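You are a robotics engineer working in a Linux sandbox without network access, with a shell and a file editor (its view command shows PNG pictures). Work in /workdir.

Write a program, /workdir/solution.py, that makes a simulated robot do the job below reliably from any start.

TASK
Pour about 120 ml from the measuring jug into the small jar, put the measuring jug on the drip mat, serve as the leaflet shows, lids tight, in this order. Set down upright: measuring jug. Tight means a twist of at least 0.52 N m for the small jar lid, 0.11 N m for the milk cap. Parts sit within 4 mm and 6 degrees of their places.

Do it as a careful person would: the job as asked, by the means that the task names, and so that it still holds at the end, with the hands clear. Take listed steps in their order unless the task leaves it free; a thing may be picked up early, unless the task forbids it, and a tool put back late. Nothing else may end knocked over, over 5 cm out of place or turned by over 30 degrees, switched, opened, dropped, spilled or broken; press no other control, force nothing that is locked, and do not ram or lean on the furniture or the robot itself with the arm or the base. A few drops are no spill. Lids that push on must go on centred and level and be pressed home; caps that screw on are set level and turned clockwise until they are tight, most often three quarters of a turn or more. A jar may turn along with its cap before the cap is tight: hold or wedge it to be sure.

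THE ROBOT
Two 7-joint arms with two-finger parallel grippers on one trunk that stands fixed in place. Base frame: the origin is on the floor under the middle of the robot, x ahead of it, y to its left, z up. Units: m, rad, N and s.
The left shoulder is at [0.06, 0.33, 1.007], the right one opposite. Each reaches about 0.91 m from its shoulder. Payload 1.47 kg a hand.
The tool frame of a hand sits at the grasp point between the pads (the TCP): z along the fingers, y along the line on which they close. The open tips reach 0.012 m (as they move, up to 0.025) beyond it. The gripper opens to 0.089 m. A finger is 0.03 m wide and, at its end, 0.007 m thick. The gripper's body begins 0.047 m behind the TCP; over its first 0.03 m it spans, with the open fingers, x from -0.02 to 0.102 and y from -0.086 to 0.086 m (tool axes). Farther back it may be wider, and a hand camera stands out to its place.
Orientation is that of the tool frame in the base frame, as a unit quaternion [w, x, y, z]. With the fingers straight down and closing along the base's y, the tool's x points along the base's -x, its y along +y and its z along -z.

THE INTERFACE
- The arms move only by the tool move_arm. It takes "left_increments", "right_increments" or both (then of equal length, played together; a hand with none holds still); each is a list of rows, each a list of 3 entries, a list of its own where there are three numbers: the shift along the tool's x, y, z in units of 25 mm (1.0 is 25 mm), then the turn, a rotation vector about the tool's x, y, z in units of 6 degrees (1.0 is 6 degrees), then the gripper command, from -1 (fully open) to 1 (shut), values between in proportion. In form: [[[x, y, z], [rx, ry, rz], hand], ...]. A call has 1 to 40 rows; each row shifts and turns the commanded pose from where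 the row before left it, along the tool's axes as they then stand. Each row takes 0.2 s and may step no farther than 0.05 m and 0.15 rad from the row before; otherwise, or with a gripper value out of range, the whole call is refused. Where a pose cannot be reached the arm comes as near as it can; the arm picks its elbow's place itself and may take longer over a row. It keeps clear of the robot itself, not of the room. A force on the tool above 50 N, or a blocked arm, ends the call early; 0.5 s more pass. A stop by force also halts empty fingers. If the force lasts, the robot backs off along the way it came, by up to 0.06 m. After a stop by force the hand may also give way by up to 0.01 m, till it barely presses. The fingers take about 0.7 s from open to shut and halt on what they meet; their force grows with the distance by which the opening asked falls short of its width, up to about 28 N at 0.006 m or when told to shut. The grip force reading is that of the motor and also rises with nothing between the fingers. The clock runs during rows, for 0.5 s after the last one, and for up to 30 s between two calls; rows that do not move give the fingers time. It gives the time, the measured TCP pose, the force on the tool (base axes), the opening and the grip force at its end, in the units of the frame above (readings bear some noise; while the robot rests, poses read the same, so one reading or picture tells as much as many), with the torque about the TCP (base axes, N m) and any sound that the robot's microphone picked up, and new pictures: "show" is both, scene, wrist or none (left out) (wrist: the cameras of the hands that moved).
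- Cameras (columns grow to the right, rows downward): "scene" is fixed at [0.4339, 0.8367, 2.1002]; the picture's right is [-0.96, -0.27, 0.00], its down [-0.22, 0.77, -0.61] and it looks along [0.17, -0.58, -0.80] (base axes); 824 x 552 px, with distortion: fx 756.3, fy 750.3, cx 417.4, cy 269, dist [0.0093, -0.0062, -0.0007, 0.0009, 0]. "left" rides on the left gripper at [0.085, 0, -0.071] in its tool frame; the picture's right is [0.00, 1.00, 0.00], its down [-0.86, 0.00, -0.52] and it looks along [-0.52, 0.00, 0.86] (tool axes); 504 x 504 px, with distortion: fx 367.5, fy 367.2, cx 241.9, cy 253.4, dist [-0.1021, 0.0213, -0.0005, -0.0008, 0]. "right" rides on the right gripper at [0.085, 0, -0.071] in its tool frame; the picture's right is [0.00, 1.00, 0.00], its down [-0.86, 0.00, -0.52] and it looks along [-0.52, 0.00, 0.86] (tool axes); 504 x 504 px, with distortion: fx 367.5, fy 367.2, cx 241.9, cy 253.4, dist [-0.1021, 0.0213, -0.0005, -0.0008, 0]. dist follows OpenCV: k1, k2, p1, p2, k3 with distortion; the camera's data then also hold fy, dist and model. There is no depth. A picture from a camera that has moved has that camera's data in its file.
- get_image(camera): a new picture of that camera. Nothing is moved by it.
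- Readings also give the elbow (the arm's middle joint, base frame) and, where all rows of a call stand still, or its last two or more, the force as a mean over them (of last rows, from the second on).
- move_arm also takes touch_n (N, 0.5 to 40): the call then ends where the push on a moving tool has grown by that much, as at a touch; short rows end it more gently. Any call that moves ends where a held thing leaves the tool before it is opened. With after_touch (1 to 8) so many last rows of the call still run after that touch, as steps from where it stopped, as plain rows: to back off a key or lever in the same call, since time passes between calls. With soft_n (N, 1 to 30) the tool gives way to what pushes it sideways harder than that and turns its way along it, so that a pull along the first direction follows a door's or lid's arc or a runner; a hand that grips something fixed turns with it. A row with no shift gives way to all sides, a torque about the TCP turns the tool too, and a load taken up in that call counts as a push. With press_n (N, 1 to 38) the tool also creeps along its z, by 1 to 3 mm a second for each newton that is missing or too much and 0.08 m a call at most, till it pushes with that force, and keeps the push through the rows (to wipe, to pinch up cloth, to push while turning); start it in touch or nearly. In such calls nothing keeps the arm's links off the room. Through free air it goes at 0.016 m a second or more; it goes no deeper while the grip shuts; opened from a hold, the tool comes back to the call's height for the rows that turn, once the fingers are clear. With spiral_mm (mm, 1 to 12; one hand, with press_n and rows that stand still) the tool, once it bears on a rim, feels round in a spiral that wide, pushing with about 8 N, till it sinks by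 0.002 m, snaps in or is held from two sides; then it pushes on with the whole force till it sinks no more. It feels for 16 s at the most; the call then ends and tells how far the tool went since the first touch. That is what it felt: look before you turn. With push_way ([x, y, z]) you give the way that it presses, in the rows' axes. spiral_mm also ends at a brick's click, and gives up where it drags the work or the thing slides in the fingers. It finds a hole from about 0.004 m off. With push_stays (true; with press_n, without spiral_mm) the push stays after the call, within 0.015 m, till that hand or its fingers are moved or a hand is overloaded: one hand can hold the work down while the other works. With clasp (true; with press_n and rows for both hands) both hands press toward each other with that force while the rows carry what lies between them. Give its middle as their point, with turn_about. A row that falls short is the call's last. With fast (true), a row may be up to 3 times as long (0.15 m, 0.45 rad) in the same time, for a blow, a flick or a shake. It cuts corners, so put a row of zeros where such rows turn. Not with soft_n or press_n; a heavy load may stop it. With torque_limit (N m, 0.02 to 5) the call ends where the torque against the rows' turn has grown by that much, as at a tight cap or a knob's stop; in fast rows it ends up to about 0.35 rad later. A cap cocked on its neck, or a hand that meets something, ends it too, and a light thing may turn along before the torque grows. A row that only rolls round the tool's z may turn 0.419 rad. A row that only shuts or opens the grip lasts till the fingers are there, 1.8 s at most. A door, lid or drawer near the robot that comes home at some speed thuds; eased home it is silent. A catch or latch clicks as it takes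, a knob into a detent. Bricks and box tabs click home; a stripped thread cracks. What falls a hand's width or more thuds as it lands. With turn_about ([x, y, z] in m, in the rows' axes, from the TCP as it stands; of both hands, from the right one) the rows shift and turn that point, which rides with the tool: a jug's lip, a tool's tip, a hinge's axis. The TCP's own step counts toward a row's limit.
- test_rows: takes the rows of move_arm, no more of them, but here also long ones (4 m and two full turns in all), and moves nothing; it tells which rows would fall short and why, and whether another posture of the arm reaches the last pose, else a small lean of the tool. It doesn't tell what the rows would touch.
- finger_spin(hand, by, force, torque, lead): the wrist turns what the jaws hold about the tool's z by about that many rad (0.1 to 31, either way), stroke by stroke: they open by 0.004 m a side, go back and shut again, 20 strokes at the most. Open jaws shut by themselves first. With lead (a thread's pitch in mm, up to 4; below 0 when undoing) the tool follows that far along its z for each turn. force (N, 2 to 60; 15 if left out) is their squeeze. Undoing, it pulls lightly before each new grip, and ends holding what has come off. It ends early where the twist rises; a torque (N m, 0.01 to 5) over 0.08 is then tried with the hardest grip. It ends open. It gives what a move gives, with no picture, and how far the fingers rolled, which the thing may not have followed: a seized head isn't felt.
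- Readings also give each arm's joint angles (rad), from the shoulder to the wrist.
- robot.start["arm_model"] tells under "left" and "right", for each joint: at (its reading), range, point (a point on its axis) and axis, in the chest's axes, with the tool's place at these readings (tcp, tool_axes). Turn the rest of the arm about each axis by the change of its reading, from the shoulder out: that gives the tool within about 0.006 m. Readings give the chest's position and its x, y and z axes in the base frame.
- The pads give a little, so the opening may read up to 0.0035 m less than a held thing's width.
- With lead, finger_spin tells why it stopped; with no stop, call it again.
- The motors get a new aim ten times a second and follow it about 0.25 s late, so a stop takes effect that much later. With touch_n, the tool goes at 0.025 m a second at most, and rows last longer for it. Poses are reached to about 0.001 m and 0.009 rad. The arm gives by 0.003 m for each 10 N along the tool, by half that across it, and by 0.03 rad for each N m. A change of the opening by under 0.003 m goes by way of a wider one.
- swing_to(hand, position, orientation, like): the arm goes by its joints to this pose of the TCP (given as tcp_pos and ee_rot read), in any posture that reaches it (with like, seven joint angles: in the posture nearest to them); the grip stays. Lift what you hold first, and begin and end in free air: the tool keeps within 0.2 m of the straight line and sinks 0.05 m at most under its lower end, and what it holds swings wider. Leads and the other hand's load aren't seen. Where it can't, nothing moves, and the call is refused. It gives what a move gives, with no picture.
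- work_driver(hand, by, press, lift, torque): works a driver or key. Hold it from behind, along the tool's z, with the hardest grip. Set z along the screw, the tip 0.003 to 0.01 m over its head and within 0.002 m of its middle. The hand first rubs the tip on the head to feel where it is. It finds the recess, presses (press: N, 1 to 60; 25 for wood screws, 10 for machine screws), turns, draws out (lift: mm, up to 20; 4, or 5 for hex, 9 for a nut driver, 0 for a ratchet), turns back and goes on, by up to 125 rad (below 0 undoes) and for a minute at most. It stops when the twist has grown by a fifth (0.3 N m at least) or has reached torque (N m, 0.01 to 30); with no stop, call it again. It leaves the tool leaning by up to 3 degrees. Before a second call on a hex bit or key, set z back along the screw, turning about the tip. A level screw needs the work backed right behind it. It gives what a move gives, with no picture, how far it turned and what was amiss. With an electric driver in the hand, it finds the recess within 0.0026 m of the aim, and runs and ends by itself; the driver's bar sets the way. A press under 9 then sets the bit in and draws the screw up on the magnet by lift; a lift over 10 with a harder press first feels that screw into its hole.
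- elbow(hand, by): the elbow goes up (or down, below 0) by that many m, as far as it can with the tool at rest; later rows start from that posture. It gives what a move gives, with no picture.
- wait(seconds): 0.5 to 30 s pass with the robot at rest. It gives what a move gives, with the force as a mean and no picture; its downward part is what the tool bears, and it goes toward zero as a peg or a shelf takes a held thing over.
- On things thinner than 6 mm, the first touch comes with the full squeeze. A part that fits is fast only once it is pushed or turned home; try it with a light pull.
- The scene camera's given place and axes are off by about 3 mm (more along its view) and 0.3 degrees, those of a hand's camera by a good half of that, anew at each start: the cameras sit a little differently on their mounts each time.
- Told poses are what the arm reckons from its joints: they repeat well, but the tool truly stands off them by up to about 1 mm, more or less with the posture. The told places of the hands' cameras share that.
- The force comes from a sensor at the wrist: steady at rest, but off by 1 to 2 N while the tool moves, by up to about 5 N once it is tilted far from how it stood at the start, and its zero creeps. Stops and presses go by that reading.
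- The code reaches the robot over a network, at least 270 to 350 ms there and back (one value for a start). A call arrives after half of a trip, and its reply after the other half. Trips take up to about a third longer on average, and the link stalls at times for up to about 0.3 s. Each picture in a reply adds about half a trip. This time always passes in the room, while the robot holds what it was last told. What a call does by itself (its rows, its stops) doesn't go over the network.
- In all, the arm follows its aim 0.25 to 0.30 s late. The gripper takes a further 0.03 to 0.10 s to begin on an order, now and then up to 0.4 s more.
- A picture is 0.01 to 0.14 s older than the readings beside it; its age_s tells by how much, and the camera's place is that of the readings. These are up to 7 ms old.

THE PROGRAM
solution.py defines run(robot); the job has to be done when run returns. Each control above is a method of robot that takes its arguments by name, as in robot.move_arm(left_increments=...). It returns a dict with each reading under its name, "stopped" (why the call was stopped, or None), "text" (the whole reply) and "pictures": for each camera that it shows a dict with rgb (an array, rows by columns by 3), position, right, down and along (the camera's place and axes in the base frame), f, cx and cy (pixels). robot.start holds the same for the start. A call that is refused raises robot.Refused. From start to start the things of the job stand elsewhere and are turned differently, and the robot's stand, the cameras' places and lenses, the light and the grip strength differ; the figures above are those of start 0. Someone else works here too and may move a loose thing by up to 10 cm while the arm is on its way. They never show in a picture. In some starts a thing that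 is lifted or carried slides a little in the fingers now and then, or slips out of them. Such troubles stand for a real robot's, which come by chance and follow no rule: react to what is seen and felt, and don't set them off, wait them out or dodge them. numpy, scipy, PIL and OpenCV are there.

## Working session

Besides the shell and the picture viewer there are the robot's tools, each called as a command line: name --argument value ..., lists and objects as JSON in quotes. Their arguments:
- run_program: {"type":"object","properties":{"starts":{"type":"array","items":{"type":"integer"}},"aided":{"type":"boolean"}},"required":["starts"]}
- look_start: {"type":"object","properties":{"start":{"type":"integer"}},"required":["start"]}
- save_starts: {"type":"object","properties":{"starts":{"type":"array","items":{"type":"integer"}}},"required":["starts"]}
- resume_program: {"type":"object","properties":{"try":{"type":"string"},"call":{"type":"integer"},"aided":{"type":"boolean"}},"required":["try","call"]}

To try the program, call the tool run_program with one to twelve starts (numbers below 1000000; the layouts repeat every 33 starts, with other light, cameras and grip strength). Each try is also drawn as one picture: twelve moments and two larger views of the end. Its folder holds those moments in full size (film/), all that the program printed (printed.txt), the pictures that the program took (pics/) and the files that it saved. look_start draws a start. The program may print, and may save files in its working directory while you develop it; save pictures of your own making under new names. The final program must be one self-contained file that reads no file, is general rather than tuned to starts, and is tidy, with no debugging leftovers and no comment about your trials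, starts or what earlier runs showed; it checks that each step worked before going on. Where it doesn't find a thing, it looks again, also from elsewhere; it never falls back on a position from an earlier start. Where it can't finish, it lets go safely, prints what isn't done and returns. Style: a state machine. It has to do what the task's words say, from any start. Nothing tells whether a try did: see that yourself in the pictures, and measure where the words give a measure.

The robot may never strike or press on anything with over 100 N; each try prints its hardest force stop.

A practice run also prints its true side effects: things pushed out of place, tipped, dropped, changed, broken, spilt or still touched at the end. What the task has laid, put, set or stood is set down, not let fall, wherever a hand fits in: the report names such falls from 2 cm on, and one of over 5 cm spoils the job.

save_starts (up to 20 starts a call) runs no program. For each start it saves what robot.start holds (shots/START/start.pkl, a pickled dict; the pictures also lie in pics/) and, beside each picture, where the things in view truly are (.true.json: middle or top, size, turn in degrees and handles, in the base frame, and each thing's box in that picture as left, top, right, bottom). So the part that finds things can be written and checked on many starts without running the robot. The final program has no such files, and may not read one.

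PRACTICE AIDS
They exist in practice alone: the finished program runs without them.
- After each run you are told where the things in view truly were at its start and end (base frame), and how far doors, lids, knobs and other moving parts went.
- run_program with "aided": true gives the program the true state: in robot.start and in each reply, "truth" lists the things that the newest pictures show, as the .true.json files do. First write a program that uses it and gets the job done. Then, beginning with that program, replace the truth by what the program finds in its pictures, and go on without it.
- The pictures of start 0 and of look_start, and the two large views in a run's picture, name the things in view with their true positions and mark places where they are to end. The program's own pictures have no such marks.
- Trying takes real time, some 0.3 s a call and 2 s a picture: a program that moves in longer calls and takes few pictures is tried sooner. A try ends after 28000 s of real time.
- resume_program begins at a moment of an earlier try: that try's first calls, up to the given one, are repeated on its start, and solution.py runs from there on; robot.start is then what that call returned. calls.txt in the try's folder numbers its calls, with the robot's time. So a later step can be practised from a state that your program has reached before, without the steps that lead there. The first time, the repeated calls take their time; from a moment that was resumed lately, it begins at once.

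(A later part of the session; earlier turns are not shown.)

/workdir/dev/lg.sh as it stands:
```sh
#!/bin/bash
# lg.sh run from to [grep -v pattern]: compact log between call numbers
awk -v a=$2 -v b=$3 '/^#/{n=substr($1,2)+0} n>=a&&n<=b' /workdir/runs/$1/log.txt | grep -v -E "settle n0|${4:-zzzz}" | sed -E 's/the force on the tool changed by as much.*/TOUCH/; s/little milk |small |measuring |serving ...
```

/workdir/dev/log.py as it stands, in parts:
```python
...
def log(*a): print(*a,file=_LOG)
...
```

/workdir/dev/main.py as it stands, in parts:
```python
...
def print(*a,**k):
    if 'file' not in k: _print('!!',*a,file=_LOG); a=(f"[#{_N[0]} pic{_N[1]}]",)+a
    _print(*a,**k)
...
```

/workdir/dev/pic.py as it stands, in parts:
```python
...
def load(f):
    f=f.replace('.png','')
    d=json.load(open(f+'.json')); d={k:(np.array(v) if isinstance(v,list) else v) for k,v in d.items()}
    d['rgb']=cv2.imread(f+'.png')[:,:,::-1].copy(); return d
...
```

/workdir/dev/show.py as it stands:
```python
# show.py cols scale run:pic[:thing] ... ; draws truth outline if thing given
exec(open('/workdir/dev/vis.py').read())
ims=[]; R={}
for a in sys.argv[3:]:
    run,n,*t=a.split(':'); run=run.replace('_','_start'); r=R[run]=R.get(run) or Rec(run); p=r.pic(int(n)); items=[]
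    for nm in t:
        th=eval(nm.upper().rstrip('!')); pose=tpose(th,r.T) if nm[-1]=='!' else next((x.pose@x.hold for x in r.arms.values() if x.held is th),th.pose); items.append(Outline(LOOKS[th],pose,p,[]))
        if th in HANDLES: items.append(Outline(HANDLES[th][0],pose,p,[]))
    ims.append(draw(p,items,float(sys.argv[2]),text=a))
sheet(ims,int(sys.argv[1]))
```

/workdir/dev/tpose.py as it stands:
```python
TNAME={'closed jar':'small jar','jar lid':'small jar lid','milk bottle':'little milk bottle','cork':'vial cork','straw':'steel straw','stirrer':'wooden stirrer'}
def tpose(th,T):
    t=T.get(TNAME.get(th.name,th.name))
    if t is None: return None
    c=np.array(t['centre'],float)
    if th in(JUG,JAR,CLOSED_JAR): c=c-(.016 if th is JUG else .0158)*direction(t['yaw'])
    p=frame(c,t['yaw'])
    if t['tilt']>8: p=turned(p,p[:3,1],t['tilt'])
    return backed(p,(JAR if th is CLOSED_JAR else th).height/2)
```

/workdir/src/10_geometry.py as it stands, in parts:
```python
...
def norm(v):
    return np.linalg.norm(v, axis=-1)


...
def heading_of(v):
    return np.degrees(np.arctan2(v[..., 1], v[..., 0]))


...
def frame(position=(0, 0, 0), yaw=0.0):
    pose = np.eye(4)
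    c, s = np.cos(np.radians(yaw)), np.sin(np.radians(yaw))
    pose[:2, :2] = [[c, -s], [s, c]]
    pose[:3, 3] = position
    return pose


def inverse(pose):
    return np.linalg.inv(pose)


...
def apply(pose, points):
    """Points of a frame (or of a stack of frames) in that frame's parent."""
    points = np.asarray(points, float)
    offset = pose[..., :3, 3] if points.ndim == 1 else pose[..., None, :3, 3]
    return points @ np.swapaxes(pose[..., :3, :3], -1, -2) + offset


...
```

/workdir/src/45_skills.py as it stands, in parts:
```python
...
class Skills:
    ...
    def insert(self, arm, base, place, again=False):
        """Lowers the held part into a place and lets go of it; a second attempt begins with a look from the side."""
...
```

```bash
cd /workdir; grep -n "fit_lid\|tighten_lid" runs/014_start137/log.txt | sed -n '1p' | cut -c1-50; dev/lg.sh 014_start137 415 530 "glide|leave_the_way" | cut -c1-240
```

```text
501:PIC 58 left fit_lid/wind/come_to_twist 
 | P55l | INHAND jar lid l0.69 n652 moved[.6 -. -.8] [-.2 .3 -.] err(-.2,1.0,-.0) lean0.3/0 was(.0,.3,-.7) lean0.4/0 | TRACK jar l0.57 c0.49 n1136 moved[. .1 .1] err(.4,-.3,-.1) yaw0.9 lean0.0/0
#417 876.9 l seat/insert/move n4 [.6144,.2205,1.0485] [-.3,-.1,-.4] [-.01,-.01,-.06] .0627 23.6 y106.0 | P56l | INHAND jar lid l0.70 n653 moved[.1 . -.1] [. .2 -.] err(.1,.6,.5) lean0.2/0 was(.1,.5,.4) lean0.2/0 | TRACK jar l0.58 c0.49 n104
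#420 880.3 l seat/insert/move n2 [.6153,.222,1.0437] [-.2,-.5,-.5] [.04,-.01,-.04] .0627 23.9 y106.2 
#422 883.1 l seat/insert/move n1 [.6145,.2207,1.0439] [.1,-.4,-.7] [.02,.03,-.05] .0627 23.7 y106.0 
#423 885.7 l seat/insert/lower n10 touch_n=4 [.6144,.2214,1.033] [-.3,.4,-.3] [.01,-.08,-.03] .0627 24.0 y106.2 TOUCH
#424 887.2 l seat/insert/lower n5 touch_n=4 [.6143,.2214,1.033] [-.3,.1,-.4] [.03,-.13,-.03] .0627 23.6 y106.0 TOUCH
#425 888.8 l insert/release/grip n1 [.614,.2201,1.0332] [-.3,-.2,-.5] [.01,-.01,-.05] .0779 .1 y106.2 
#426 891.1 l release/withdraw/move n7 [.611,.2305,1.0927] [-.3,-.4,-.5] [.03,-.03,-.05] .0779 .2 y106.2 | P57l | TRACK jar lid l0.77 c0.68 n613 moved[-.3 -.4 -.1] err(-.3,1.1,.4) lean0.0/0
#429 895.1 l go/go [.6141,.2193,1.0655] [-.4,-.2,-.2] [.02,-.03,-.06] .0779 .0 y105.0 | P58l | TRACK jar lid l0.76 c0.60 n706 moved[-.1 -.2 -.2] err(-.4,.8,.2) lean0.0/0
#432 898.3 l wind/come_to_twist/move n1 [.6147,.2192,1.0576] [-.4,-.2,-.3] [.01,-.04,-.07] .0779 .0 y105.0 
#433 900.5 l wind/grip/reach_in n7 touch_n=7 [.6151,.2191,1.0266] [-.5,-.2,-.4] [.02,-.04,-.06] .0779 .1 y105.0 
#434 902.4 l grip/squeeze/grip n1 [.6148,.219,1.0269] [-.7,-.1,-.4] [.01,-.05,-.07] .0627 23.1 y105.0 
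#435 908.7 l fit_lid/wind/turn n25 press_n=12 torque_limit=.12 [.6157,.218,1.0242] [-.4,-.1,.3] [.0,.0,-.04] .0627 23.5 y-94.6 the torque grew by the amount asked; the commanded pose is n 
#436 909.9 l fit_lid/leave/grip n1 [.6157,.218,1.0243] [-.3,-.2,-.4] [.02,-.03,-.07] .0779 .1 y-94.6 
#437 911.8 l leave/withdraw/move n5 [.6154,.2176,1.0691] [-.3,-.2,-.5] [.02,-.03,-.06] .0779 .1 y-94.6 
#438 914.8 l go/go [.5219,.3121,1.0497] [-.1,.3,-.5] [-.16,-.03,.0] .0779 .0 y-44.8 
#439 916.1 l close_up/look_at/grip n1 [.5221,.3119,1.0499] [.0,-.2,-.7] [-.16,-.05,.05] .0888 .0 y-45.1 | P59l | FIND closed jar 1p q0.71 h1 [.617 .22 .913] err(-.1,.5,-.5) yaw1.3 lean0.4/0 cpu0.6
#441 920.4 l go/go [.5478,.18,1.1] [-.5,-.3,-.3] [.03,-.03,-.07] .0888 .0 y-149.9 | P60l | FIND closed jar 2p q0.70 h1 [.617 .219 .913] err(.1,.0,-1.1) yaw1.0 lean0.3/0 cpu1.1
#444 926.5 l go/go [.6157,.2193,1.0607] [-.1,-.3,-.3] [.04,.0,-.07] .0888 .0 y-149.9 
#445 927.8 l turn_jar/come_to_twist/grip n1 [.6164,.22,1.0608] [-.3,-.2,-.5] [.03,-.02,-.07] .0779 .1 y-149.9 | P61l | TRACK closed jar l0.72 c0.60 n884 moved[-.6 -.8 .2] err(-.2,-.9,-.9) yaw1.6 lean0.0/0
#447 929.5 l turn_jar/come_to_twist/move n1 [.6158,.2189,1.0532] [-.5,-.2,-.3] [.02,-.04,-.06] .0779 .1 y-149.7 
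#448 931.6 l turn_jar/grip/reach_in n6 touch_n=7 [.6162,.2179,1.027] [-.2,-.1,-.3] [.0,-.01,-.06] .0779 .0 y-150.3 
#449 933.5 l grip/squeeze/grip n1 [.6162,.218,1.0276] [-1.2,.5,2.0] [.03,.01,-.06] .064 23.9 y-150.3 
#450 937.1 l hold_jar/turn_jar/turn n14 [.6165,.2181,1.0292] [-2.6,.9,4.4] [.05,.1,-.13] .064 24.0 y-46.1 
#452 940.2 l turn_jar/leave/grip n1 [.6162,.2182,1.0291] [-.1,-.1,-.4] [.01,.01,-.06] .0779 .0 y-46.1 
#453 942.0 l leave/withdraw/move n5 [.6172,.2184,1.0718] [-.2,-.4,-.5] [.05,-.01,-.07] .0779 .0 y-46.1 | P62l | TRACK closed jar l0.67 c0.61 n828 moved[-.5 -.1 .7] err(-.2,-.1,-.1) yaw86.4 lean0.0/0
#457 949.7 r go/go [.4212,-.2182,1.3485] [1.4,.5,-1.4] [-.19,.06,-.15] .0888 .0 y64.9 
#458 952.1 r go/go [.4981,.2027,1.0071] [3.4,.9,-4.6] [.06,-.41,-.05] .0888 .0 y-172.1 
#459 953.5 r hold_jar/close_on/grip n1 [.4981,.2026,1.007] [3.5,1.0,-4.7] [.05,-.4,-.05] .0409 .0 y-172.2 | P63r | TRACK closed jar l0.64 c0.83 n630 moved[-. .1 .2] err(-.3,-.0,.0) yaw85.9 lean0.0/0
#461 956.1 r hold_jar/close_on/move n1 [.513,.2067,1.0021] [3.4,.7,-4.7] [.06,-.42,-.02] .0409 .0 y-173.7 
#462 959.5 r hold_jar/close_on/reach_in n9 touch_n=7 [.5504,.2105,.9813] [3.4,.7,-4.6] [.06,-.41,-.02] .0409 .1 y-172.8 
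#463 961.0 r close_on/squeeze/grip n1 [.5504,.2105,.9814] [3.5,.8,-4.7] [.05,-.4,-.03] .0 14.9 y-172.8 
!! tighten_lid: the closed jar is in doubt: the fingers shut to 0 mm
#464 962.5 r recover/free_hands/grip n1 [.5504,.2105,.9814] [3.4,.8,-4.7] [.05,-.42,-.03] .0201 .0 y-172.8 
#465 965.5 r free_hands/withdraw/move n7 [.4967,.2038,1.007] [3.6,1.0,-4.7] [.04,-.41,-.05] .0201 .1 y-172.8 
#469 975.1 l go/go [.4979,.336,1.1638] [.2,-.2,-.9] [-.16,-.05,.02] .0779 .1 y-45.4 
#470 976.4 l locate/look_at/grip n1 [.4978,.3359,1.1636] [.2,.0,-.6] [-.15,-.02,.0] .0888 .2 y-45.4 | P64l | FIND closed jar 1p q0.69 h0 [.617 .218 .913] err(1.1,-.4,-.6) yaw2.2 lean0.4/0 cpu0.5
#472 980.2 l go/go [.549,.1784,1.0998] [-.2,-.1,-.5] [.0,-.01,-.06] .0888 .1 y-150.0 | P65l | FIND closed jar 2p q0.72 h1 [.617 .218 .914] err(.4,-.2,-.4) yaw0.7 lean0.4/0 cpu1.0
#476 987.6 l go/go [.5235,.3112,1.0495] [.2,.0,-.9] [-.19,-.06,.01] .0888 .1 y-44.8 | P66l | FIND closed jar 1p q0.69 h0 [.617 .219 .914] err(.8,.8,-.4) yaw-.2 lean0.4/0 cpu0.5
#479 993.0 l go/go [.5153,.1893,1.1286] [-.5,.0,-.6] [-.02,-.04,-.08] .0888 .0 y-150.0 | P67l | FIND closed jar 2p q0.68 h1 [.617 .218 .913] err(1.1,-.1,-.9) yaw0.6 lean0.5/0 cpu0.9
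#483 1000.4 l go/go [.6165,.219,1.0606] [-.4,.0,-.7] [.0,-.02,-.07] .0888 .0 y-150.3 
#484 1001.6 l turn_jar/come_to_twist/grip n1 [.6163,.2189,1.0608] [-.2,.0,-.6] [-.01,.0,-.06] .0779 .1 y-150.2 | P68l | TRACK closed jar l0.66 c0.58 n1009 moved[-1.3 -.6 .8] err(.1,-.9,-.1) yaw2.1 lean0.0/0
#486 1003.3 l turn_jar/come_to_twist/move n1 [.6161,.2183,1.0543] [-.4,.0,-.4] [-.01,-.03,-.07] .0779 .1 y-149.7 
#487 1005.3 l turn_jar/grip/reach_in n6 touch_n=7 [.6163,.2164,1.0271] [-.4,.0,-.3] [-.02,-.03,-.07] .0779 .1 y-150.2 
#488 1007.2 l grip/squeeze/grip n1 [.616,.2171,1.0279] [-.1,1.8,-.2] [.09,-.05,-.03] .0634 23.7 y-150.0 
#489 1010.0 l hold_jar/turn_jar/turn n10 [.6167,.2173,1.0292] [-2.5,2.6,2.0] [.11,.15,-.14] .0634 23.7 y-76.8 
#491 1012.6 l turn_jar/leave/grip n1 [.6172,.2168,1.0274] [-.2,-.1,-.3] [-.01,-.01,-.07] .0785 .1 y-76.8 
#492 1014.5 l leave/withdraw/move n5 [.6165,.217,1.0725] [-.2,-.1,-.6] [.0,-.01,-.07] .0785 .0 y-76.8 | P69l | TRACK closed jar l0.61 c0.69 n945 moved[-.8 .8 .8] err(-.2,-.1,.7) yaw73.9 lean0.0/0
#496 1022.0 r go/go [.323,-.1346,1.2052] [1.1,.4,-.7] [-.11,.09,-.11] .0201 .0 y63.5 
#497 1024.2 r go/go [.498,.2246,1.0084] [3.5,1.0,-4.8] [-.07,-.42,-.12] .0201 .0 y176.8 
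#498 1025.5 r hold_jar/close_on/grip n1 [.4978,.2247,1.0084] [3.4,.7,-4.4] [-.05,-.38,-.1] .0409 .1 y176.5 | P70r | TRACK closed jar l0.66 c0.79 n669 moved[-. -.4 .5] err(-.2,-.5,1.1) yaw73.4 lean0.0/0
#500 1027.4 r hold_jar/close_on/move n1 [.5102,.225,1.0021] [3.2,.9,-4.6] [-.07,-.42,-.12] .0409 .0 y176.8 
#501 1030.4 r hold_jar/close_on/reach_in n10 touch_n=7 [.5512,.2219,.9834] [3.5,.7,-4.6] [-.06,-.39,-.09] .0409 .1 y176.8 
#502 1031.9 r close_on/squeeze/grip n1 [.5509,.222,.9834] [3.4,.8,-4.4] [-.06,-.38,-.11] .0 15.1 y176.8 
!! tighten_lid: the closed jar is in doubt: the fingers shut to 0 mm
#503 1033.1 r recover/free_hands/grip n1 [.5509,.222,.9834] [3.4,.8,-4.5] [-.07,-.39,-.11] .0201 .1 y176.8 
#504 1035.4 r free_hands/withdraw/move n7 [.4968,.2252,1.0092] [3.3,.7,-4.4] [-.05,-.39,-.1] .0201 .1 y176.8 
#508 1045.2 l go/go [.4974,.3352,1.1648] [.1,.4,-.8] [-.18,-.03,-.03] .0785 .0 y-45.0 
#509 1046.6 l locate/look_at/grip n1 [.4973,.3356,1.1649] [.1,.2,-.7] [-.16,-.02,-.02] .0888 .0 y-44.7 | P71l | FIND closed jar 1p q0.74 h0 [.617 .218 .913] err(1.4,-.7,-.6) yaw1.9 lean0.4/0 cpu0.5
#511 1050.4 l go/go [.5485,.1787,1.0993] [-.3,.1,-.5] [-.01,-.02,-.07] .0888 .0 y-150.0 | P72l | FIND closed jar 2p q0.74 h1 [.617 .218 .914] err(.9,-.4,-.3) yaw1.7 lean0.4/0 cpu0.9
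#515 1058.0 l go/go [.5231,.3117,1.0499] [.2,.2,-.7] [-.18,-.06,-.02] .0888 .1 y-45.1 | P73l | FIND closed jar 1p q0.68 h0 [.618 .218 .914] err(2.0,.0,-.4) yaw-.1 lean0.4/0 cpu0.5
#518 1063.3 l go/go [.5163,.1896,1.1288] [-.2,.1,-.5] [-.02,-.01,-.07] .0888 .1 y-149.8 | P74l | FIND closed jar 2p q0.70 h1 [.617 .218 .914] err(1.2,.1,-.3) yaw2.5 lean0.4/0 cpu1.0
#522 1071.3 l go/go [.6166,.218,1.0612] [.0,-.1,-.5] [-.01,.02,-.07] .0888 .1 y-149.9 
#523 1072.5 l turn_jar/come_to_twist/grip n1 [.6168,.219,1.0612] [-.2,.1,-.3] [-.02,.0,-.06] .0779 .1 y-149.9 | P75l | TRACK closed jar l0.61 c0.53 n1034 moved[-1.5 -.9 1.] err(.0,-1.1,.7) yaw2.0 lean0.0/0
#525 1074.6 l turn_jar/come_to_twist/move n1 [.6154,.2181,1.0551] [.1,.3,-.6] [-.05,.02,-.06] .0779 .1 y-150.2 
#526 1076.7 l turn_jar/grip/reach_in n6 touch_n=7 [.615,.2172,1.0285] [.0,.0,-.3] [-.02,.03,-.06] .0779 .0 y-150.1 
#527 1078.5 l grip/squeeze/grip n1 [.6151,.2177,1.029] [-.5,.4,-.4] [-.03,-.02,-.07] .064 24.0 y-150.1 
#528 1081.4 l hold_jar/turn_jar/turn n10 [.6151,.217,1.03] [-1.0,1.5,2.6] [.0,-.02,-.08] .064 23.7 y-74.2 
#530 1084.1 l turn_jar/leave/grip n1 [.6155,.2163,1.0281] [-.2,.0,-.3] [.0,.0,-.07] .0779 .0 y-74.4 
```

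```bash
cd /workdir; grep -E "turn_jar/turn|^!!|wind/turn" runs/014_start152/log.txt | cut -c1-170 | head -14; echo; dev/lg.sh 014_start152 105 175 "glide|leave_the_way" | cut -c1-270
```

```text
!! stage_jug: the measuring jug has swung in the fingers
!! take_jug: the measuring jug has swung in the fingers
!! seat_jar: the left hand was stopped: stopped in row 5 (left hand): the held thing left the tool; the commanded pose is now the measured one
#271 546.4 l fit_lid/wind/turn n25 press_n=12 torque_limit=0.12 [0.566,0.2694,1.0223] [-0.2,0.5,0.2] [-0.06,-0.07,-0.03] 0.0641 27.7 y-153.8 the torque grew by the amount
#288 578.5 l hold_jar/turn_jar/turn n16 [0.5663,0.2685,1.029] [-3.2,-0.7,3.5] [-0.1,0.04,-0.06] 0.0641 27.3 y-14.4  
!! tighten_lid: the closed jar is in doubt: the fingers shut to 0 mm
#328 652.3 l hold_jar/turn_jar/turn n10 [0.5665,0.2682,1.0298] [-3.0,0.6,2.9] [0.01,0.0,-0.08] 0.0627 27.7 y-59.3  
!! tighten_lid: the closed jar is in doubt: the fingers shut to 0 mm
#367 723.7 l hold_jar/turn_jar/turn n10 [0.5659,0.2679,1.0307] [-1.7,0.3,2.5] [0.03,-0.14,-0.02] 0.0641 27.5 y-61.2  
!! tighten_lid: the closed jar is in doubt: the fingers shut to 0 mm
#407 798.2 l hold_jar/turn_jar/turn n10 [0.5656,0.268,1.0296] [-1.0,0.9,0.1] [0.03,-0.04,-0.01] 0.0636 27.0 y-59.5  
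!! tighten_lid: the closed jar is in doubt: the fingers shut to 0 mm
#446 868.5 l hold_jar/turn_jar/turn n10 [0.5659,0.2679,1.0294] [-1.0,0.2,-0.2] [-0.01,-0.11,-0.02] 0.0633 28.0 y-58.4  
!! tighten_lid: the closed jar is in doubt: the fingers shut to 0 mm


#106 217.5 l pick/go [.5699,.2552,1.125] [.0,-.5,-1.2] [.21,-.1,.0] .0781 .1 y70.7 
#108 222.3 l pick/close_on/grip n1 [.6939,.2347,.9977] [.0,-.5,-1.0] [.19,-.1,.01] .0888 .1 y70.2 | P20l | TRACK jug l0.48 c0.49 n1630 moved[-.6 -1. .7] err(.2,-.2,1.0) yaw-.2 lean0.0/0
#110 224.0 l pick/close_on/move n1 [.6985,.2469,.9911] [.1,-.5,-1.0] [.18,-.1,.02] .0888 .2 y69.7 
#111 226.9 l pick/close_on/reach_in n10 touch_n=7 [.7111,.2859,.9739] [-.1,-1.3,-.9] [.24,-.11,.04] .0888 .0 y69.7 
#112 228.7 l close_on/squeeze/grip n1 [.7112,.2863,.9738] [.1,-1.1,-1.3] [.27,-.11,.04] .0795 27.9 y69.4 
#113 230.6 l lift/withdraw/move n5 [.7118,.2869,1.0187] [.0,-.5,-2.9] [.19,-.11,.01] .0795 28.5 y69.7 
#115 237.0 l go/go [.5359,.2944,1.2159] [-.4,-.9,-2.3] [.08,-.06,.08] .0795 27.7 y4.6 
#116 240.4 l go/go [.4986,.3039,1.2489] [-1.5,-.6,-1.3] [.12,.0,.18] .0795 27.6 y-50.6 
#117 242.5 l go/go [.522,.4162,1.0827] [-1.4,.3,-1.3] [.09,-.06,.17] .0795 28.2 y-90.6 | P21l | INHAND jug l0.39 n1505 moved[12. .3 20.5] [-.3 -15.2 -.2] err(-.2,-2.5,2.2) yaw-1.1 lean15.2/0 was(-.2,5.1,1.9) yaw-1.0 lean0.0/0
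!! stage_jug: the jug has swung in the fingers
#122 251.9 l go/go [.5825,.4412,1.0238] [-1.3,.1,-1.5] [.04,-.08,.13] .0795 27.6 y-75.8 | P22l | INHAND jug l0.49 n1590 moved[-10.6 1.6 -16.3] [-.8 16. .8] err(-.5,-1.7,5.5) yaw-.5 lean16.2/16 was(.7,-3.9,5.7) yaw-1.2 lean0.2/16
!! take_jug: the jug has swung in the fingers
#126 258.3 l go/go [.454,.6376,1.0208] [-.9,-.9,-1.9] [.06,-.01,.14] .0795 27.6 y-33.7 | P23l | INHAND jug l0.46 n1591 moved[-.1 -1. -.6] [.6 .3 .2] err(-.2,-.7,.5) yaw0.3 lean0.8/1 was(-.1,-1.1,.3) yaw0.0 lean0.1/1
#129 263.8 l put_aside/set_down/move n4 [.455,.6377,.9845] [-.9,-.7,-1.6] [.08,.02,.13] .0795 27.4 y-31.9 
#130 266.3 l put_aside/set_down/lower n9 touch_n=4 [.4555,.6375,.9746] [-.5,-.5,.3] [.07,.04,.12] .0795 27.7 y-32.0 TOUCH
#131 267.7 l put_aside/set_down/lower n4 touch_n=4 [.4553,.6375,.9744] [-.7,-.8,-.4] [.0,-.03,.15] .0795 27.9 y-31.8 TOUCH
#132 269.1 l set_down/release/grip n1 [.4553,.6375,.9745] [-1.0,-.5,.1] [.05,-.01,.11] .0888 .1 y-31.8 
#133 271.4 l release/withdraw/move n7 [.4076,.6653,.9982] [-.8,-.5,.0] [.05,-.02,.08] .0888 .0 y-32.3 | P24l | TRACK jug l0.50 c0.49 n1577 moved[.7 .1 1.] err(.6,-.8,1.0) yaw-1.3 lean0.0/0
#137 281.6 l pick/go [.4295,.5048,1.0571] [-.4,.5,.0] [-.06,-.07,.02] .0888 .1 y61.8 
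#138 284.4 l pick/go [.511,.5284,1.0539] [.1,.1,-.9] [.11,-.04,.0] .0888 .0 y104.4 
#140 287.6 l pick/close_on/grip n1 [.5402,.5425,1.0219] [.1,.1,-.7] [.08,-.03,.01] .0277 .1 y105.1 | P25l | TRACK jug l0.52 c0.70 n1372 moved[-1.4 .5 -.4] err(-.8,-.3,.6) yaw0.2 lean0.0/0
#142 289.1 l pick/close_on/move n1 [.5381,.5551,1.0118] [.4,-.1,-.9] [.12,.0,.03] .0277 .1 y106.2 
#143 292.0 l pick/close_on/reach_in n10 touch_n=7 [.5282,.588,.9829] [.1,.1,-.6] [.07,-.04,.0] .0277 .0 y106.3 
#144 294.2 l close_on/squeeze/grip n1 [.5279,.5883,.9829] [-.1,.3,1.9] [.08,.12,-.05] .0112 27.9 y105.7 
#145 296.0 l lift/withdraw/move n5 [.528,.5892,1.027] [-.1,.0,-2.5] [.03,-.15,-.02] .0109 27.6 y106.3 
#147 300.4 l go/go [.4536,.4604,1.2303] [.1,-1.0,-2.5] [.06,-.07,.07] .0109 27.8 y55.0 
#148 302.2 l go/go [.1834,-.1514,1.2013] [-1.2,-.3,-1.5] [.09,.07,.1] .0109 27.3 y-45.5 | P26l | INHAND jug l0.58 n1258 moved[-.1 .6 .2] [.2 -. .1] err(.1,.1,.8) yaw1.1 lean0.5/1 was(.3,.5,1.0) yaw1.0 lean0.4/1
#152 310.6 r go/go [.4044,-.2416,1.0287] [-.3,.4,-.1] [-.01,.0,.0] .0417 .1 y-59.9 
#153 312.0 r pour/grip n1 [.4045,-.2418,1.0288] [-.7,.2,.3] [-.01,-.07,-.04] .0888 .0 y-60.0 | P27r | TRACK jar l0.53 c0.49 n1283 moved[.2 .5 -.2] err(.9,-.1,-.1) yaw-1.4 lean0.0/0 | LEVEL 102.0 .05 tilt55.0 before0.0
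#155 316.8 l pour/move n12 [.2168,-.1499,1.0946] [-.8,.2,-1.4] [.0,-.03,.05] .0109 27.9 y-29.1 | P28l | INHAND jug l0.49 n1267 moved[-.4 1.1 -.1] [.1 -.4 -.1] err(-4.1,.2,-9.8) yaw0.8 lean42.1/42 was(-3.4,.6,-10.1) yaw1.0 lean41.7/42
#158 321.1 l pour/move n8 [.2402,-.1501,1.1066] [-1.0,.6,-1.4] [-.03,-.12,.08] .0109 27.8 y-27.9 
#159 323.2 l pour/move n6 [.2483,-.149,1.1116] [-.8,1.0,-1.4] [-.07,-.09,.08] .0109 27.5 y-27.8 
#160 325.1 l pour/read_level n0 [.2479,-.1491,1.1116] [-1.0,.6,-1.0] [.01,-.14,.09] .0109 27.9 y-27.8 | P29r | LEVEL 108.5 .07 tilt59.0 before0.0
#162 328.0 l pour/move n7 [.2549,-.1501,1.1161] [-1.0,1.0,-1.0] [-.04,-.14,.11] .0109 28.1 y-27.6 
#163 329.8 l pour/read_level n0 [.2546,-.1501,1.1161] [-.8,1.0,-1.1] [-.03,-.11,.1] .0109 27.5 y-27.6 | P30r | LEVEL 109.0 .07 tilt63.0 before0.0
#165 332.3 l pour/move n6 [.2627,-.1498,1.121] [-1.2,1.2,-.9] [-.04,-.14,.12] .0109 27.9 y-28.0 
#166 334.1 l pour/read_level n0 [.2634,-.1499,1.1209] [-.8,1.1,-1.2] [-.07,-.12,.1] .0109 28.0 y-28.1 | P31r | LEVEL 19.5 .74 tilt67.0 before0.0
#168 336.6 l pour/move n6 [.2715,-.1495,1.124] [-.9,.8,-.8] [-.02,-.16,.1] .0109 27.3 y-28.5 
#169 341.5 l pour/read_level n0 [.2712,-.1493,1.1244] [-.7,.8,-.4] [.0,-.14,.09] .0109 27.7 y-28.5 | P32r | LEVEL 58.0 .97 tilt71.0 before19.0
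#171 344.4 l pour/move n6 [.2791,-.1505,1.1289] [-.8,1.4,-.7] [-.09,-.14,.16] .0109 28.2 y-28.4 
#172 349.3 l pour/read_level n0 [.279,-.1504,1.1289] [-.9,1.0,-.4] [-.05,-.17,.13] .0109 27.6 y-28.4 | P33r | LEVEL 88.0 .90 tilt75.0 before58.0
#174 351.8 l pour/move n6 [.287,-.1495,1.1321] [-.9,1.3,-.5] [-.08,-.15,.17] .0109 28.0 y-29.0 
#175 356.6 l pour/read_level n0 [.2868,-.1495,1.132] [-1.3,1.1,-.2] [-.05,-.19,.17] .0109 28.0 y-29.0 | P34r | LEVEL 112.5 1.17 tilt79.0 before88.0
```

```bash
cd /workdir; dev/lg.sh 014_start154 108 175 "glide|leave_the_way" | cut -c1-270 | head -48
```

```text
#108 224.5 l pick/close_on/move n1 [.7223,.1727,1.0367] [-.5,.5,-.2] [-.07,-.04,-.01] .034 .1 y-34.1 
#109 227.1 l pick/close_on/reach_in n9 touch_n=7 [.747,.1571,1.0043] [-.5,.9,-.2] [-.12,-.07,-.05] .034 .1 y-34.2 
#110 228.5 l close_on/squeeze/grip n1 [.747,.1569,1.0042] [-.1,-.1,.3] [-.08,.01,-.08] .01 28.2 y-34.6 
#111 230.3 l lift/withdraw/move n5 [.7473,.1578,1.0483] [-.1,.6,-1.5] [-.08,.01,-.06] .01 28.4 y-34.5 
#113 235.7 l go/go [.4208,.2038,1.2683] [.0,.8,-1.9] [-.07,.01,.03] .01 28.1 y-105.5 | P21l | INHAND jug l0.43 n757 moved[-87. -3.3 -33.1] [-1.1 -36. 3.1] err(4.3,5.1,6.4) yaw4.0 lean36.2/30 was(-12.7,-44.4,48.2) yaw0.1 lean0.1/30
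!! pour: the jug has swung in the fingers
#118 245.7 l go/go [.4192,.1972,1.1017] [-.2,.8,-1.7] [.06,.01,.08] .01 27.9 y-109.3 | P22l | INHAND jug l0.65 n632 moved[-40.9 1.9 -39.] [-1.8 -26.4 -3.8] err(.1,-.7,-6.2) yaw-.6 lean26.4/26 was(-3.6,-21.2,30.4) yaw3.0 lean0.1/26
!! pour: the jug has swung in the fingers
#121 251.0 l go/go [.4231,.2127,1.1073] [.4,.8,-.1] [.0,.02,.01] .0 22.1 y71.0 
!! pour: the jug slipped out of the fingers
#122 252.4 l recover/free_hands/grip n1 [.4231,.2125,1.1072] [.6,1.1,.1] [.05,.02,-.01] .02 .0 y71.0 
#124 256.3 l go/go [.3186,.2758,1.1577] [-.2,.9,.2] [-.06,.02,-.02] .02 .0 y-59.9 
#125 257.9 l locate/look_at/grip n1 [.3186,.2759,1.1581] [.0,1.0,.1] [-.06,.03,-.05] .0888 .0 y-60.0 | P23l | FIND jug 1p q0.41 h1 [.405 .207 .9] err(-6.2,-3.8,-4.0) yaw-1.8 lean0.0/8 cpu2.6
#127 263.4 l go/go [.3211,.1837,1.1031] [-.1,.2,.1] [-.06,.02,-.03] .0888 .0 y-165.0 | P24l | FIND jug 2p q0.38 h0 [.42 .212 .9] err(8.0,1.6,-3.8) yaw2.8 lean0.1/8 cpu4.1
#130 271.5 l go/go [.4226,.3449,1.0829] [.6,.6,-.5] [-.08,.07,-.04] .0888 .0 y-105.0 | P25l | FIND jug 3p q0.39 h0 [.414 .214 .908] err(2.3,4.0,3.8) yaw-.4 lean0.1/8 cpu8.3
#135 287.2 l go/go [.5975,.1599,1.2319] [-.1,.4,-.7] [-.07,-.05,-.05] .0888 .1 y-150.2 | P26l
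#139 293.2 l go/go [.4029,.1045,1.1357] [.1,.1,.1] [-.02,.03,-.02] .0888 .1 y-135.1 | P27l
#142 297.4 l go/go [.4131,.3731,1.1358] [-.4,.6,-.4] [-.11,-.05,-.02] .0888 .1 y-135.1 | P28l
#146 306.5 r go/go [.6441,-.1188,1.2127] [.5,-.3,.4] [.04,.06,.13] .0411 .1 y60.0 
#148 310.9 r overview/look_at/grip n1 [.6944,-.0257,1.1278] [.3,-.1,.4] [.02,.03,.1] .0888 .1 y59.8 | P29r
#151 318.2 r go/go [.4144,-.0128,1.1368] [.7,.1,.3] [-.02,.12,.01] .0888 .1 y-119.7 | P30r
#154 321.8 r go/go [.4025,-.2667,1.136] [.6,.4,.5] [-.06,.11,.01] .0888 .1 y-135.1 | P31r | FIND jug 6p q0.40 h0 [.421 .213 .9] err(9.1,2.9,-4.0) yaw55.7 lean0.0/8 cpu6.2
#158 337.5 l go/go [.3712,.1394,1.1117] [-.7,.5,-.3] [-.08,-.09,-.04] .0888 .1 y-119.9 | P32l | FIND jug 4p q0.38 h0 [.421 .212 .9] err(9.4,1.7,-4.0) yaw-120.9 lean0.1/8 cpu7.3
#161 348.9 l go/go [.3377,.235,1.1035] [.0,.6,-.2] [-.11,.01,-.03] .0888 .1 y164.8 | P33l | FIND jug 4p q0.42 h1 [.416 .21 .908] err(3.8,-.1,4.2) yaw0.8 lean0.2/8 cpu9.1
#164 364.8 l go/go [.477,.2726,1.1124] [-.5,.3,-.3] [-.07,-.03,.02] .0888 .1 y44.9 | P34l | FIND jug 4p q0.35 h1 [.417 .21 .9] err(5.1,-.6,-3.8) yaw3.3 lean0.1/8 cpu8.5
!! pour: the jug is in doubt: it was not found
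#167 377.9 l go/go [.3425,.2844,1.1975] [-.2,.2,.4] [-.06,.0,-.03] .0888 .1 y135.0 | P35l | FIND jug 1p q0.43 h0 [.434 .19 .908] err(22.5,-20.7,4.0) yaw-.0 lean0.0/8 cpu2.7
#170 384.7 l go/go [.3141,.1203,1.0604] [-.6,.6,-.9] [.01,-.09,-.12] .0888 .0 y28.8 | P36l | FIND jug 2p q0.42 h0 [.42 .208 .9] err(7.9,-2.3,-4.1) yaw10.0 lean0.1/8 cpu5.2
#174 396.6 l go/go [.4418,.2928,1.1033] [.1,.2,-.5] [-.06,.03,.0] .0888 .1 y75.0 | P37l | FIND jug 3p q0.39 h0 [.414 .212 .9] err(2.2,1.7,-3.7) yaw-112.7 lean0.0/8 cpu8.6
```

```bash
cd /workdir; cat > tmp/jg.py <<'EOF'
import sys,glob,pickle,re
sys.path.insert(0,'/workdir/dev')
src=''.join(open(f).read() for f in sorted(glob.glob('/workdir/src/[0-9]*.py')))+open('/workdir/dev/tpose.py').read()
exec(src)
for d in sorted(glob.glob('/workdir/runs/01[2-9]_start*')):
    out=[]
    for f in sorted(glob.glob(d+'/rec/[0-9]*.pkl')):
        r=pickle.load(open(f,'rb'))
        for h,v in r['held'].items():
            if v and v[0]=='measuring jug' and 'measuring jug' in r['truth']:
                rd=r['readings']; P=frame(rd[h+'_tcp_pos']); P[:3,:3]=Rotation.from_quat(np.roll(rd[h+'_ee_rot'],-1)).as_matrix()
                t=r['truth']['measuring jug']; c=apply(inverse(P),np.array(t['centre']))*1000
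                J=inverse(v[1]); pitch=-np.degrees(np.arcsin(J[2,2])); hd=heading_of(J[:3,2])
                out.append((int(f[-7:-4]),h[0],round(pitch),round(hd),rd[h+'_width'],c.round(0).astype(int).tolist(),t['tilt']))
    if out:
        print(d[-12:],end=' ')
        last=None
        for o in out:
            if last is None or norm(np.array(o[5])-last[5])>2.5: print(o,end=' '); last=o
        print()
EOF
python tmp/jg.py; sed -n 1,60p src/20_model.py
```

```text
/012_start10 (21, 'r', 35, 180, 0.01, [14, -1, 65], 0) 
s/012_start2 (19, 'l', 25, 60, 0.0776, [-2, 13, 21], 2) (22, 'r', 50, -180, 0.01, [14, 0, 69], 4) (36, 'r', 45, -180, 0.01, [11, 0, 72], 1) 
/012_start22 (30, 'l', 40, 165, 0.01, [16, -7, 67], 9) 
s/012_start4 (34, 'l', 40, 120, 0.0112, [6, -45, 44], 1) (66, 'l', 39, 120, 0.0112, [7, -43, 46], 1) 
013_start114 (21, 'r', 25, 105, 0.0112, [-10, -50, 31], 1) (38, 'r', 25, 105, 0.0112, [-8, -48, 31], 0) 
/013_start33 (19, 'l', 40, -135, 0.0107, [15, 36, 51], 2) (22, 'l', 40, -136, 0.0107, [14, 35, 54], 59) 
/013_start50 (21, 'l', 40, 120, 0.0111, [7, -45, 41], 2) 
/013_start68 (21, 'l', 25, 60, 0.0784, [-1, 13, 22], 0) (24, 'r', 50, -180, 0.0101, [18, 0, 68], 0) 
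/013_start71 (23, 'l', 40, -165, 0.0102, [23, 14, 60], 1) (28, 'l', 38, -165, 0.0099, [22, 11, 61], 40) 
/013_start72 (25, 'l', 40, 105, 0.0116, [-2, -50, 34], 1) 
/013_start85 (25, 'l', 25, -105, 0.0112, [-9, 50, 31], 1) (56, 'l', 23, -108, 0.0112, [-9, 48, 35], 2) 
/013_start88 (21, 'l', 50, 180, 0.0101, [17, -1, 68], 0) 
014_start133 (23, 'l', 40, 135, 0.0112, [12, -37, 49], 1) (29, 'l', 41, 135, 0.0109, [13, -33, 52], 3) (44, 'l', 36, 141, 0.0109, [16, -30, 55], 80) 
014_start135 (26, 'l', 25, -60, 0.0784, [-3, -14, 22], 0) (29, 'l', 35, -180, 0.01, [15, 1, 64], 0) 
014_start137 (37, 'l', 40, -165, 0.0099, [19, 8, 64], 6) 
014_start138 (25, 'l', 40, 105, 0.0112, [-3, -50, 35], 2) 
014_start141 (19, 'l', 35, 180, 0.0099, [13, -1, 64], 1) 
014_start146 (23, 'l', 25, -105, 0.0112, [-9, 49, 33], 3) 
014_start151 (25, 'l', 25, -105, 0.0116, [-8, 49, 31], 1) 
014_start152 (21, 'l', 25, 0, 0.0795, [-1, -1, 32], 0) (26, 'l', 40, 135, 0.0109, [14, -37, 51], 1) 
014_start154 (21, 'l', 50, 180, 0.01, [-49, -1, 78], 30) (22, 'l', 14, 177, 0.0096, [-76, 0, 50], 26) 
014_start159 (23, 'l', 25, -165, 0.0099, [6, 9, 66], 2) 
014_start160 (21, 'r', 25, 0, 0.0792, [2, -1, 30], 0) (24, 'l', 50, -180, 0.0101, [17, 1, 69], 1) 
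014_start162 (23, 'l', 25, 30, 0.0787, [1, 9, 28], 0) (26, 'r', 40, 164, 0.0104, [22, -15, 58], 1) 

# ----------------------------------------------------------------------------------------- the arms' model

OPEN = 0.089
LINK_OFFSETS = np.array([[0, 0, 0], [0, 0, 0], [0, 0, 0.293], [0.0525, 0, 0], [-0.0775, 0, 0.3425], [0, 0, 0],
                         [-0.076, 0, 0.097], [0, 0, 0.150]])
TOOL = 7
ELBOW_STRAIGHT = 0.40
# Capsules round the left arm (the right one is its mirror image): link, one end, other end, radius.
ARM_CAPSULES = [
    (0, (0, 0, -0.11), (0, 0, 0), 0.055), (1, (0, -0.085, 0), (0, -0.08, 0.11), 0.05),
    (2, (0, 0, -0.18), (0, 0, -0.06), 0.05), (3, (0, -0.005, 0), (0, 0.085, 0), 0.05),
    (3, (-0.06, 0.07, 0.06), (-0.0775, 0, 0.11), 0.047), (4, (0, 0, -0.19), (0, 0, -0.14), 0.046),
    (4, (0, 0.04, -0.1), (0, 0.07, -0.06), 0.035), (4, (0, 0.07, -0.03), (0, 0.06, 0), 0.04),
    (5, (0, 0.025, 0), (0, -0.012, 0), 0.044), (5, (-0.038, 0, 0), (-0.038, 0, 0), 0.04),
    (5, (-0.076, 0, 0), (-0.076, 0, 0.075), 0.043)]
PALM_BALLS = [(0, 0, -0.14, 0.04), (0, 0, -0.11, 0.038), (0, -0.025, -0.072, 0.027), (0, 0.025, -0.072, 0.027),
              (0.09, 0, -0.083, 0.02), (0.06, 0, -0.11, 0.012), (-0.055, 0, -0.115, 0.018), (-0.055, 0, -0.09, 0.018),
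              (0, 0.05, -0.135, 0.012), (0, -0.05, -0.135, 0.012)]
# Balls round one finger: across it, out from its pad, back from its tip, radius.
FINGER_BALLS = [(x, 0.004, back, 0.0045) for x in (-0.011, 0, 0.011) for back in (0.0045, 0.015)] + [
    (0, 0.007, 0.019, 0.006), (-0.009, 0.007, 0.028, 0.0075), (0.009, 0.007, 0.028, 0.0075),
    (-0.006, 0.018, 0.042, 0.012), (0.006, 0.018, 0.042, 0.012), (0, 0.03, 0.058, 0.012)]
ARM_MARGIN, PALM_MARGIN, FINGER_MARGIN, BODY_MARGIN = 0.008, 0.004, 0.0005, 0.012
# The joints lag unevenly in a swing, so at full speed the arm strays from its planned way by up to this much.
SWING_MARGIN = 0.025


def tip_reach(width):
    """How far the finger tips stand beyond the TCP at an opening."""
    return np.sqrt(0.055 ** 2 - (width / 2 - 0.009) ** 2) - 0.030


def hand_balls(widths):
    """Balls (x, y, z, radius, softness) round the gripper at each of some openings, in the tool frame."""
    balls = [(x, y, z, r + PALM_MARGIN, 0.008) for x, y, z, r in PALM_BALLS]
    for width, side in itertools.product(widths, (-1, 1)):
        balls += [(x, side * (width / 2 + out), tip_reach(width) - back, r + FINGER_MARGIN, 0.003)
                  for x, out, back, r in FINGER_BALLS]
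    return np.array(balls)


def joint_turns(angles, about_y):
    c, s = np.cos(angles), np.sin(angles)
    i, j, fixed = (2, 0, 1) if about_y else (0, 1, 2)
    turns = np.zeros(np.shape(angles) + (3, 3))
    turns[..., i, i], turns[..., i, j], turns[..., j, i], turns[..., j, j] = c, -s, s, c
    turns[..., fixed, fixed] = 1
    return turns


class ArmModel:
    """Kinematics and outline of one arm; all methods work on stacks of postures or poses."""

    def __init__(self, description, chest):
        self.shoulder = np.array(description["point"][0]) + chest
        self.side = np.sign(self.shoulder[1])
        self.low, self.high = np.array(description["range"]).T
        self.sense = np.where(np.arange(7) % 2, 1, -self.side)
        links, balls = [], []
```

```bash
cd /workdir; cat > tmp/sl.py <<'EOF'
import glob,re,sys
for d in sorted(glob.glob('/workdir/runs/'+sys.argv[1])):
    n=0;out=[]
    for l in open(d+'/log.txt'):
        if l[0]=='#': n=l.split()[0]
        m=re.search(r'INHAND (.*) l0.*was\((.*?)\)(.*)',l)
        if m:
            e=[float(x) for x in m[2].split(',')]; ln=re.search(r'lean([\d.]+)/(\d+)',m[3])
            if (max(map(abs,e))>2.5 or abs(float(ln[1])-float(ln[2]))>3) and float(ln[1])<15: out.append(f'{n} {m[1].split()[-1]} {e} {m[3].strip()}')
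        if 'left the tool' in l and l[0]=='#' or 'slipped' in l: out.append(n+' SLIP '+l[:60].strip())
    print(d[-12:],*out,sep='\n    ')
EOF
python tmp/sl.py '014*'
```

```text
014_start133
    #106 lid [0.0, -0.6, -3.0] lean0.1/0
    #146 jug [3.4, -0.0, -1.0] yaw1.9 lean0.3/1
    #167 jug [2.6, 5.0, 1.8] yaw5.0 lean0.1/3
    #172 jug [3.5, 0.3, -1.3] yaw3.9 lean0.1/2
    #215 jug [6.7, 2.0, 0.2] yaw6.0 lean0.3/3
    #529 straw [-0.8, 0.9, 5.0] lean0.1/0
    #532 straw [-0.7, 2.1, -3.6] lean0.2/0
014_start135
    #138 jug [-1.3, -3.6, 1.4] yaw-0.1 lean0.3/0
    #481 vial [-1.6, -0.9, 3.7] lean0.1/1
    #523 SLIP #523 1038.2 l travel/glide/move n5 [0.4594,0.1901,1.0125] [0
    #543 SLIP #543 1080.9 r travel/glide/move n10 [0.4727,0.1834,1.0323] [
    #611 cork [0.1, 0.2, 1.0] lean0.2/4
014_start137
    #316 lid [0.4, -0.2, -2.6] lean0.1/0
    #335 jug [-0.2, -7.0, 5.8] yaw-5.8 lean0.1/6
014_start138
    #507 straw [-0.4, -0.1, -4.1] lean0.3/0
014_start141
014_start146
    #101 lid [0.5, 0.4, -3.1] lean0.1/0
    #121 jug [0.2, -2.6, 2.2] yaw-3.0 lean0.2/3
    #517 straw [-1.3, 0.2, -4.8] lean0.2/0
014_start151
    #390 cap [0.6, -0.2, -0.2] lean0.1/180
    #409 cap [0.3, 0.8, -0.0] lean0.1/179
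    #412 cap [-0.5, 0.1, 0.3] lean0.3/179
    #456 cap [-0.3, 0.9, 0.1] lean0.1/179
    #464 cap [-0.2, 0.6, -0.3] lean0.1/179
    #574 cap [-0.2, 0.5, -0.3] lean0.2/179
    #582 cap [-0.6, 0.5, -0.1] lean0.4/179
    #681 cap [-0.4, -0.1, 0.3] lean0.0/179
    #690 cap [-0.4, -0.4, 0.5] lean0.1/179
    #792 cap [0.2, 0.5, -0.2] lean0.2/179
    #800 cap [0.1, 0.1, -0.1] lean0.3/179
014_start152
    #119 jug [-0.2, 5.1, 1.9] yaw-1.0 lean0.0/0
    #123 jug [0.7, -3.9, 5.7] yaw-1.2 lean0.2/16
    #204 SLIP #204 417.0 l lift/withdraw/move n5 [0.3545,-0.1589,1.0531] [
    #226 jar [-0.4, 0.2, 3.4] yaw-3.8 lean0.3/2
014_start154
    #115 jug [-12.7, -44.4, 48.2] yaw0.1 lean0.1/30
    #119 jug [-3.6, -21.2, 30.4] yaw3.0 lean0.1/26
    #121 SLIP !! pour: the measuring jug slipped out of the fingers
014_start159
    #122 jug [-5.3, -0.6, 3.0] yaw-4.2 lean0.2/2
    #141 jug [-1.6, -2.8, -0.2] yaw-1.0 lean0.0/1
014_start160
    #94 lid [0.9, -0.5, -3.5] lean0.2/0
    #117 jug [3.7, -4.4, 0.2] yaw-0.0 lean0.3/0
014_start162
    #110 lid [-0.1, -0.2, -4.5] lean0.1/1
    #129 jug [-1.2, 3.6, 1.1] yaw-1.0 lean0.1/0
    #489 straw [-0.8, 1.3, -3.9] lean0.2/0
```

```bash
cd /workdir; python dev/show.py 4 0.72 014_154:20 014_154:21 014_154:22 014_154:24 014_160:24 014_141:19 014_137:37 014_146:23 >/dev/null
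```

```text
(no output)
```

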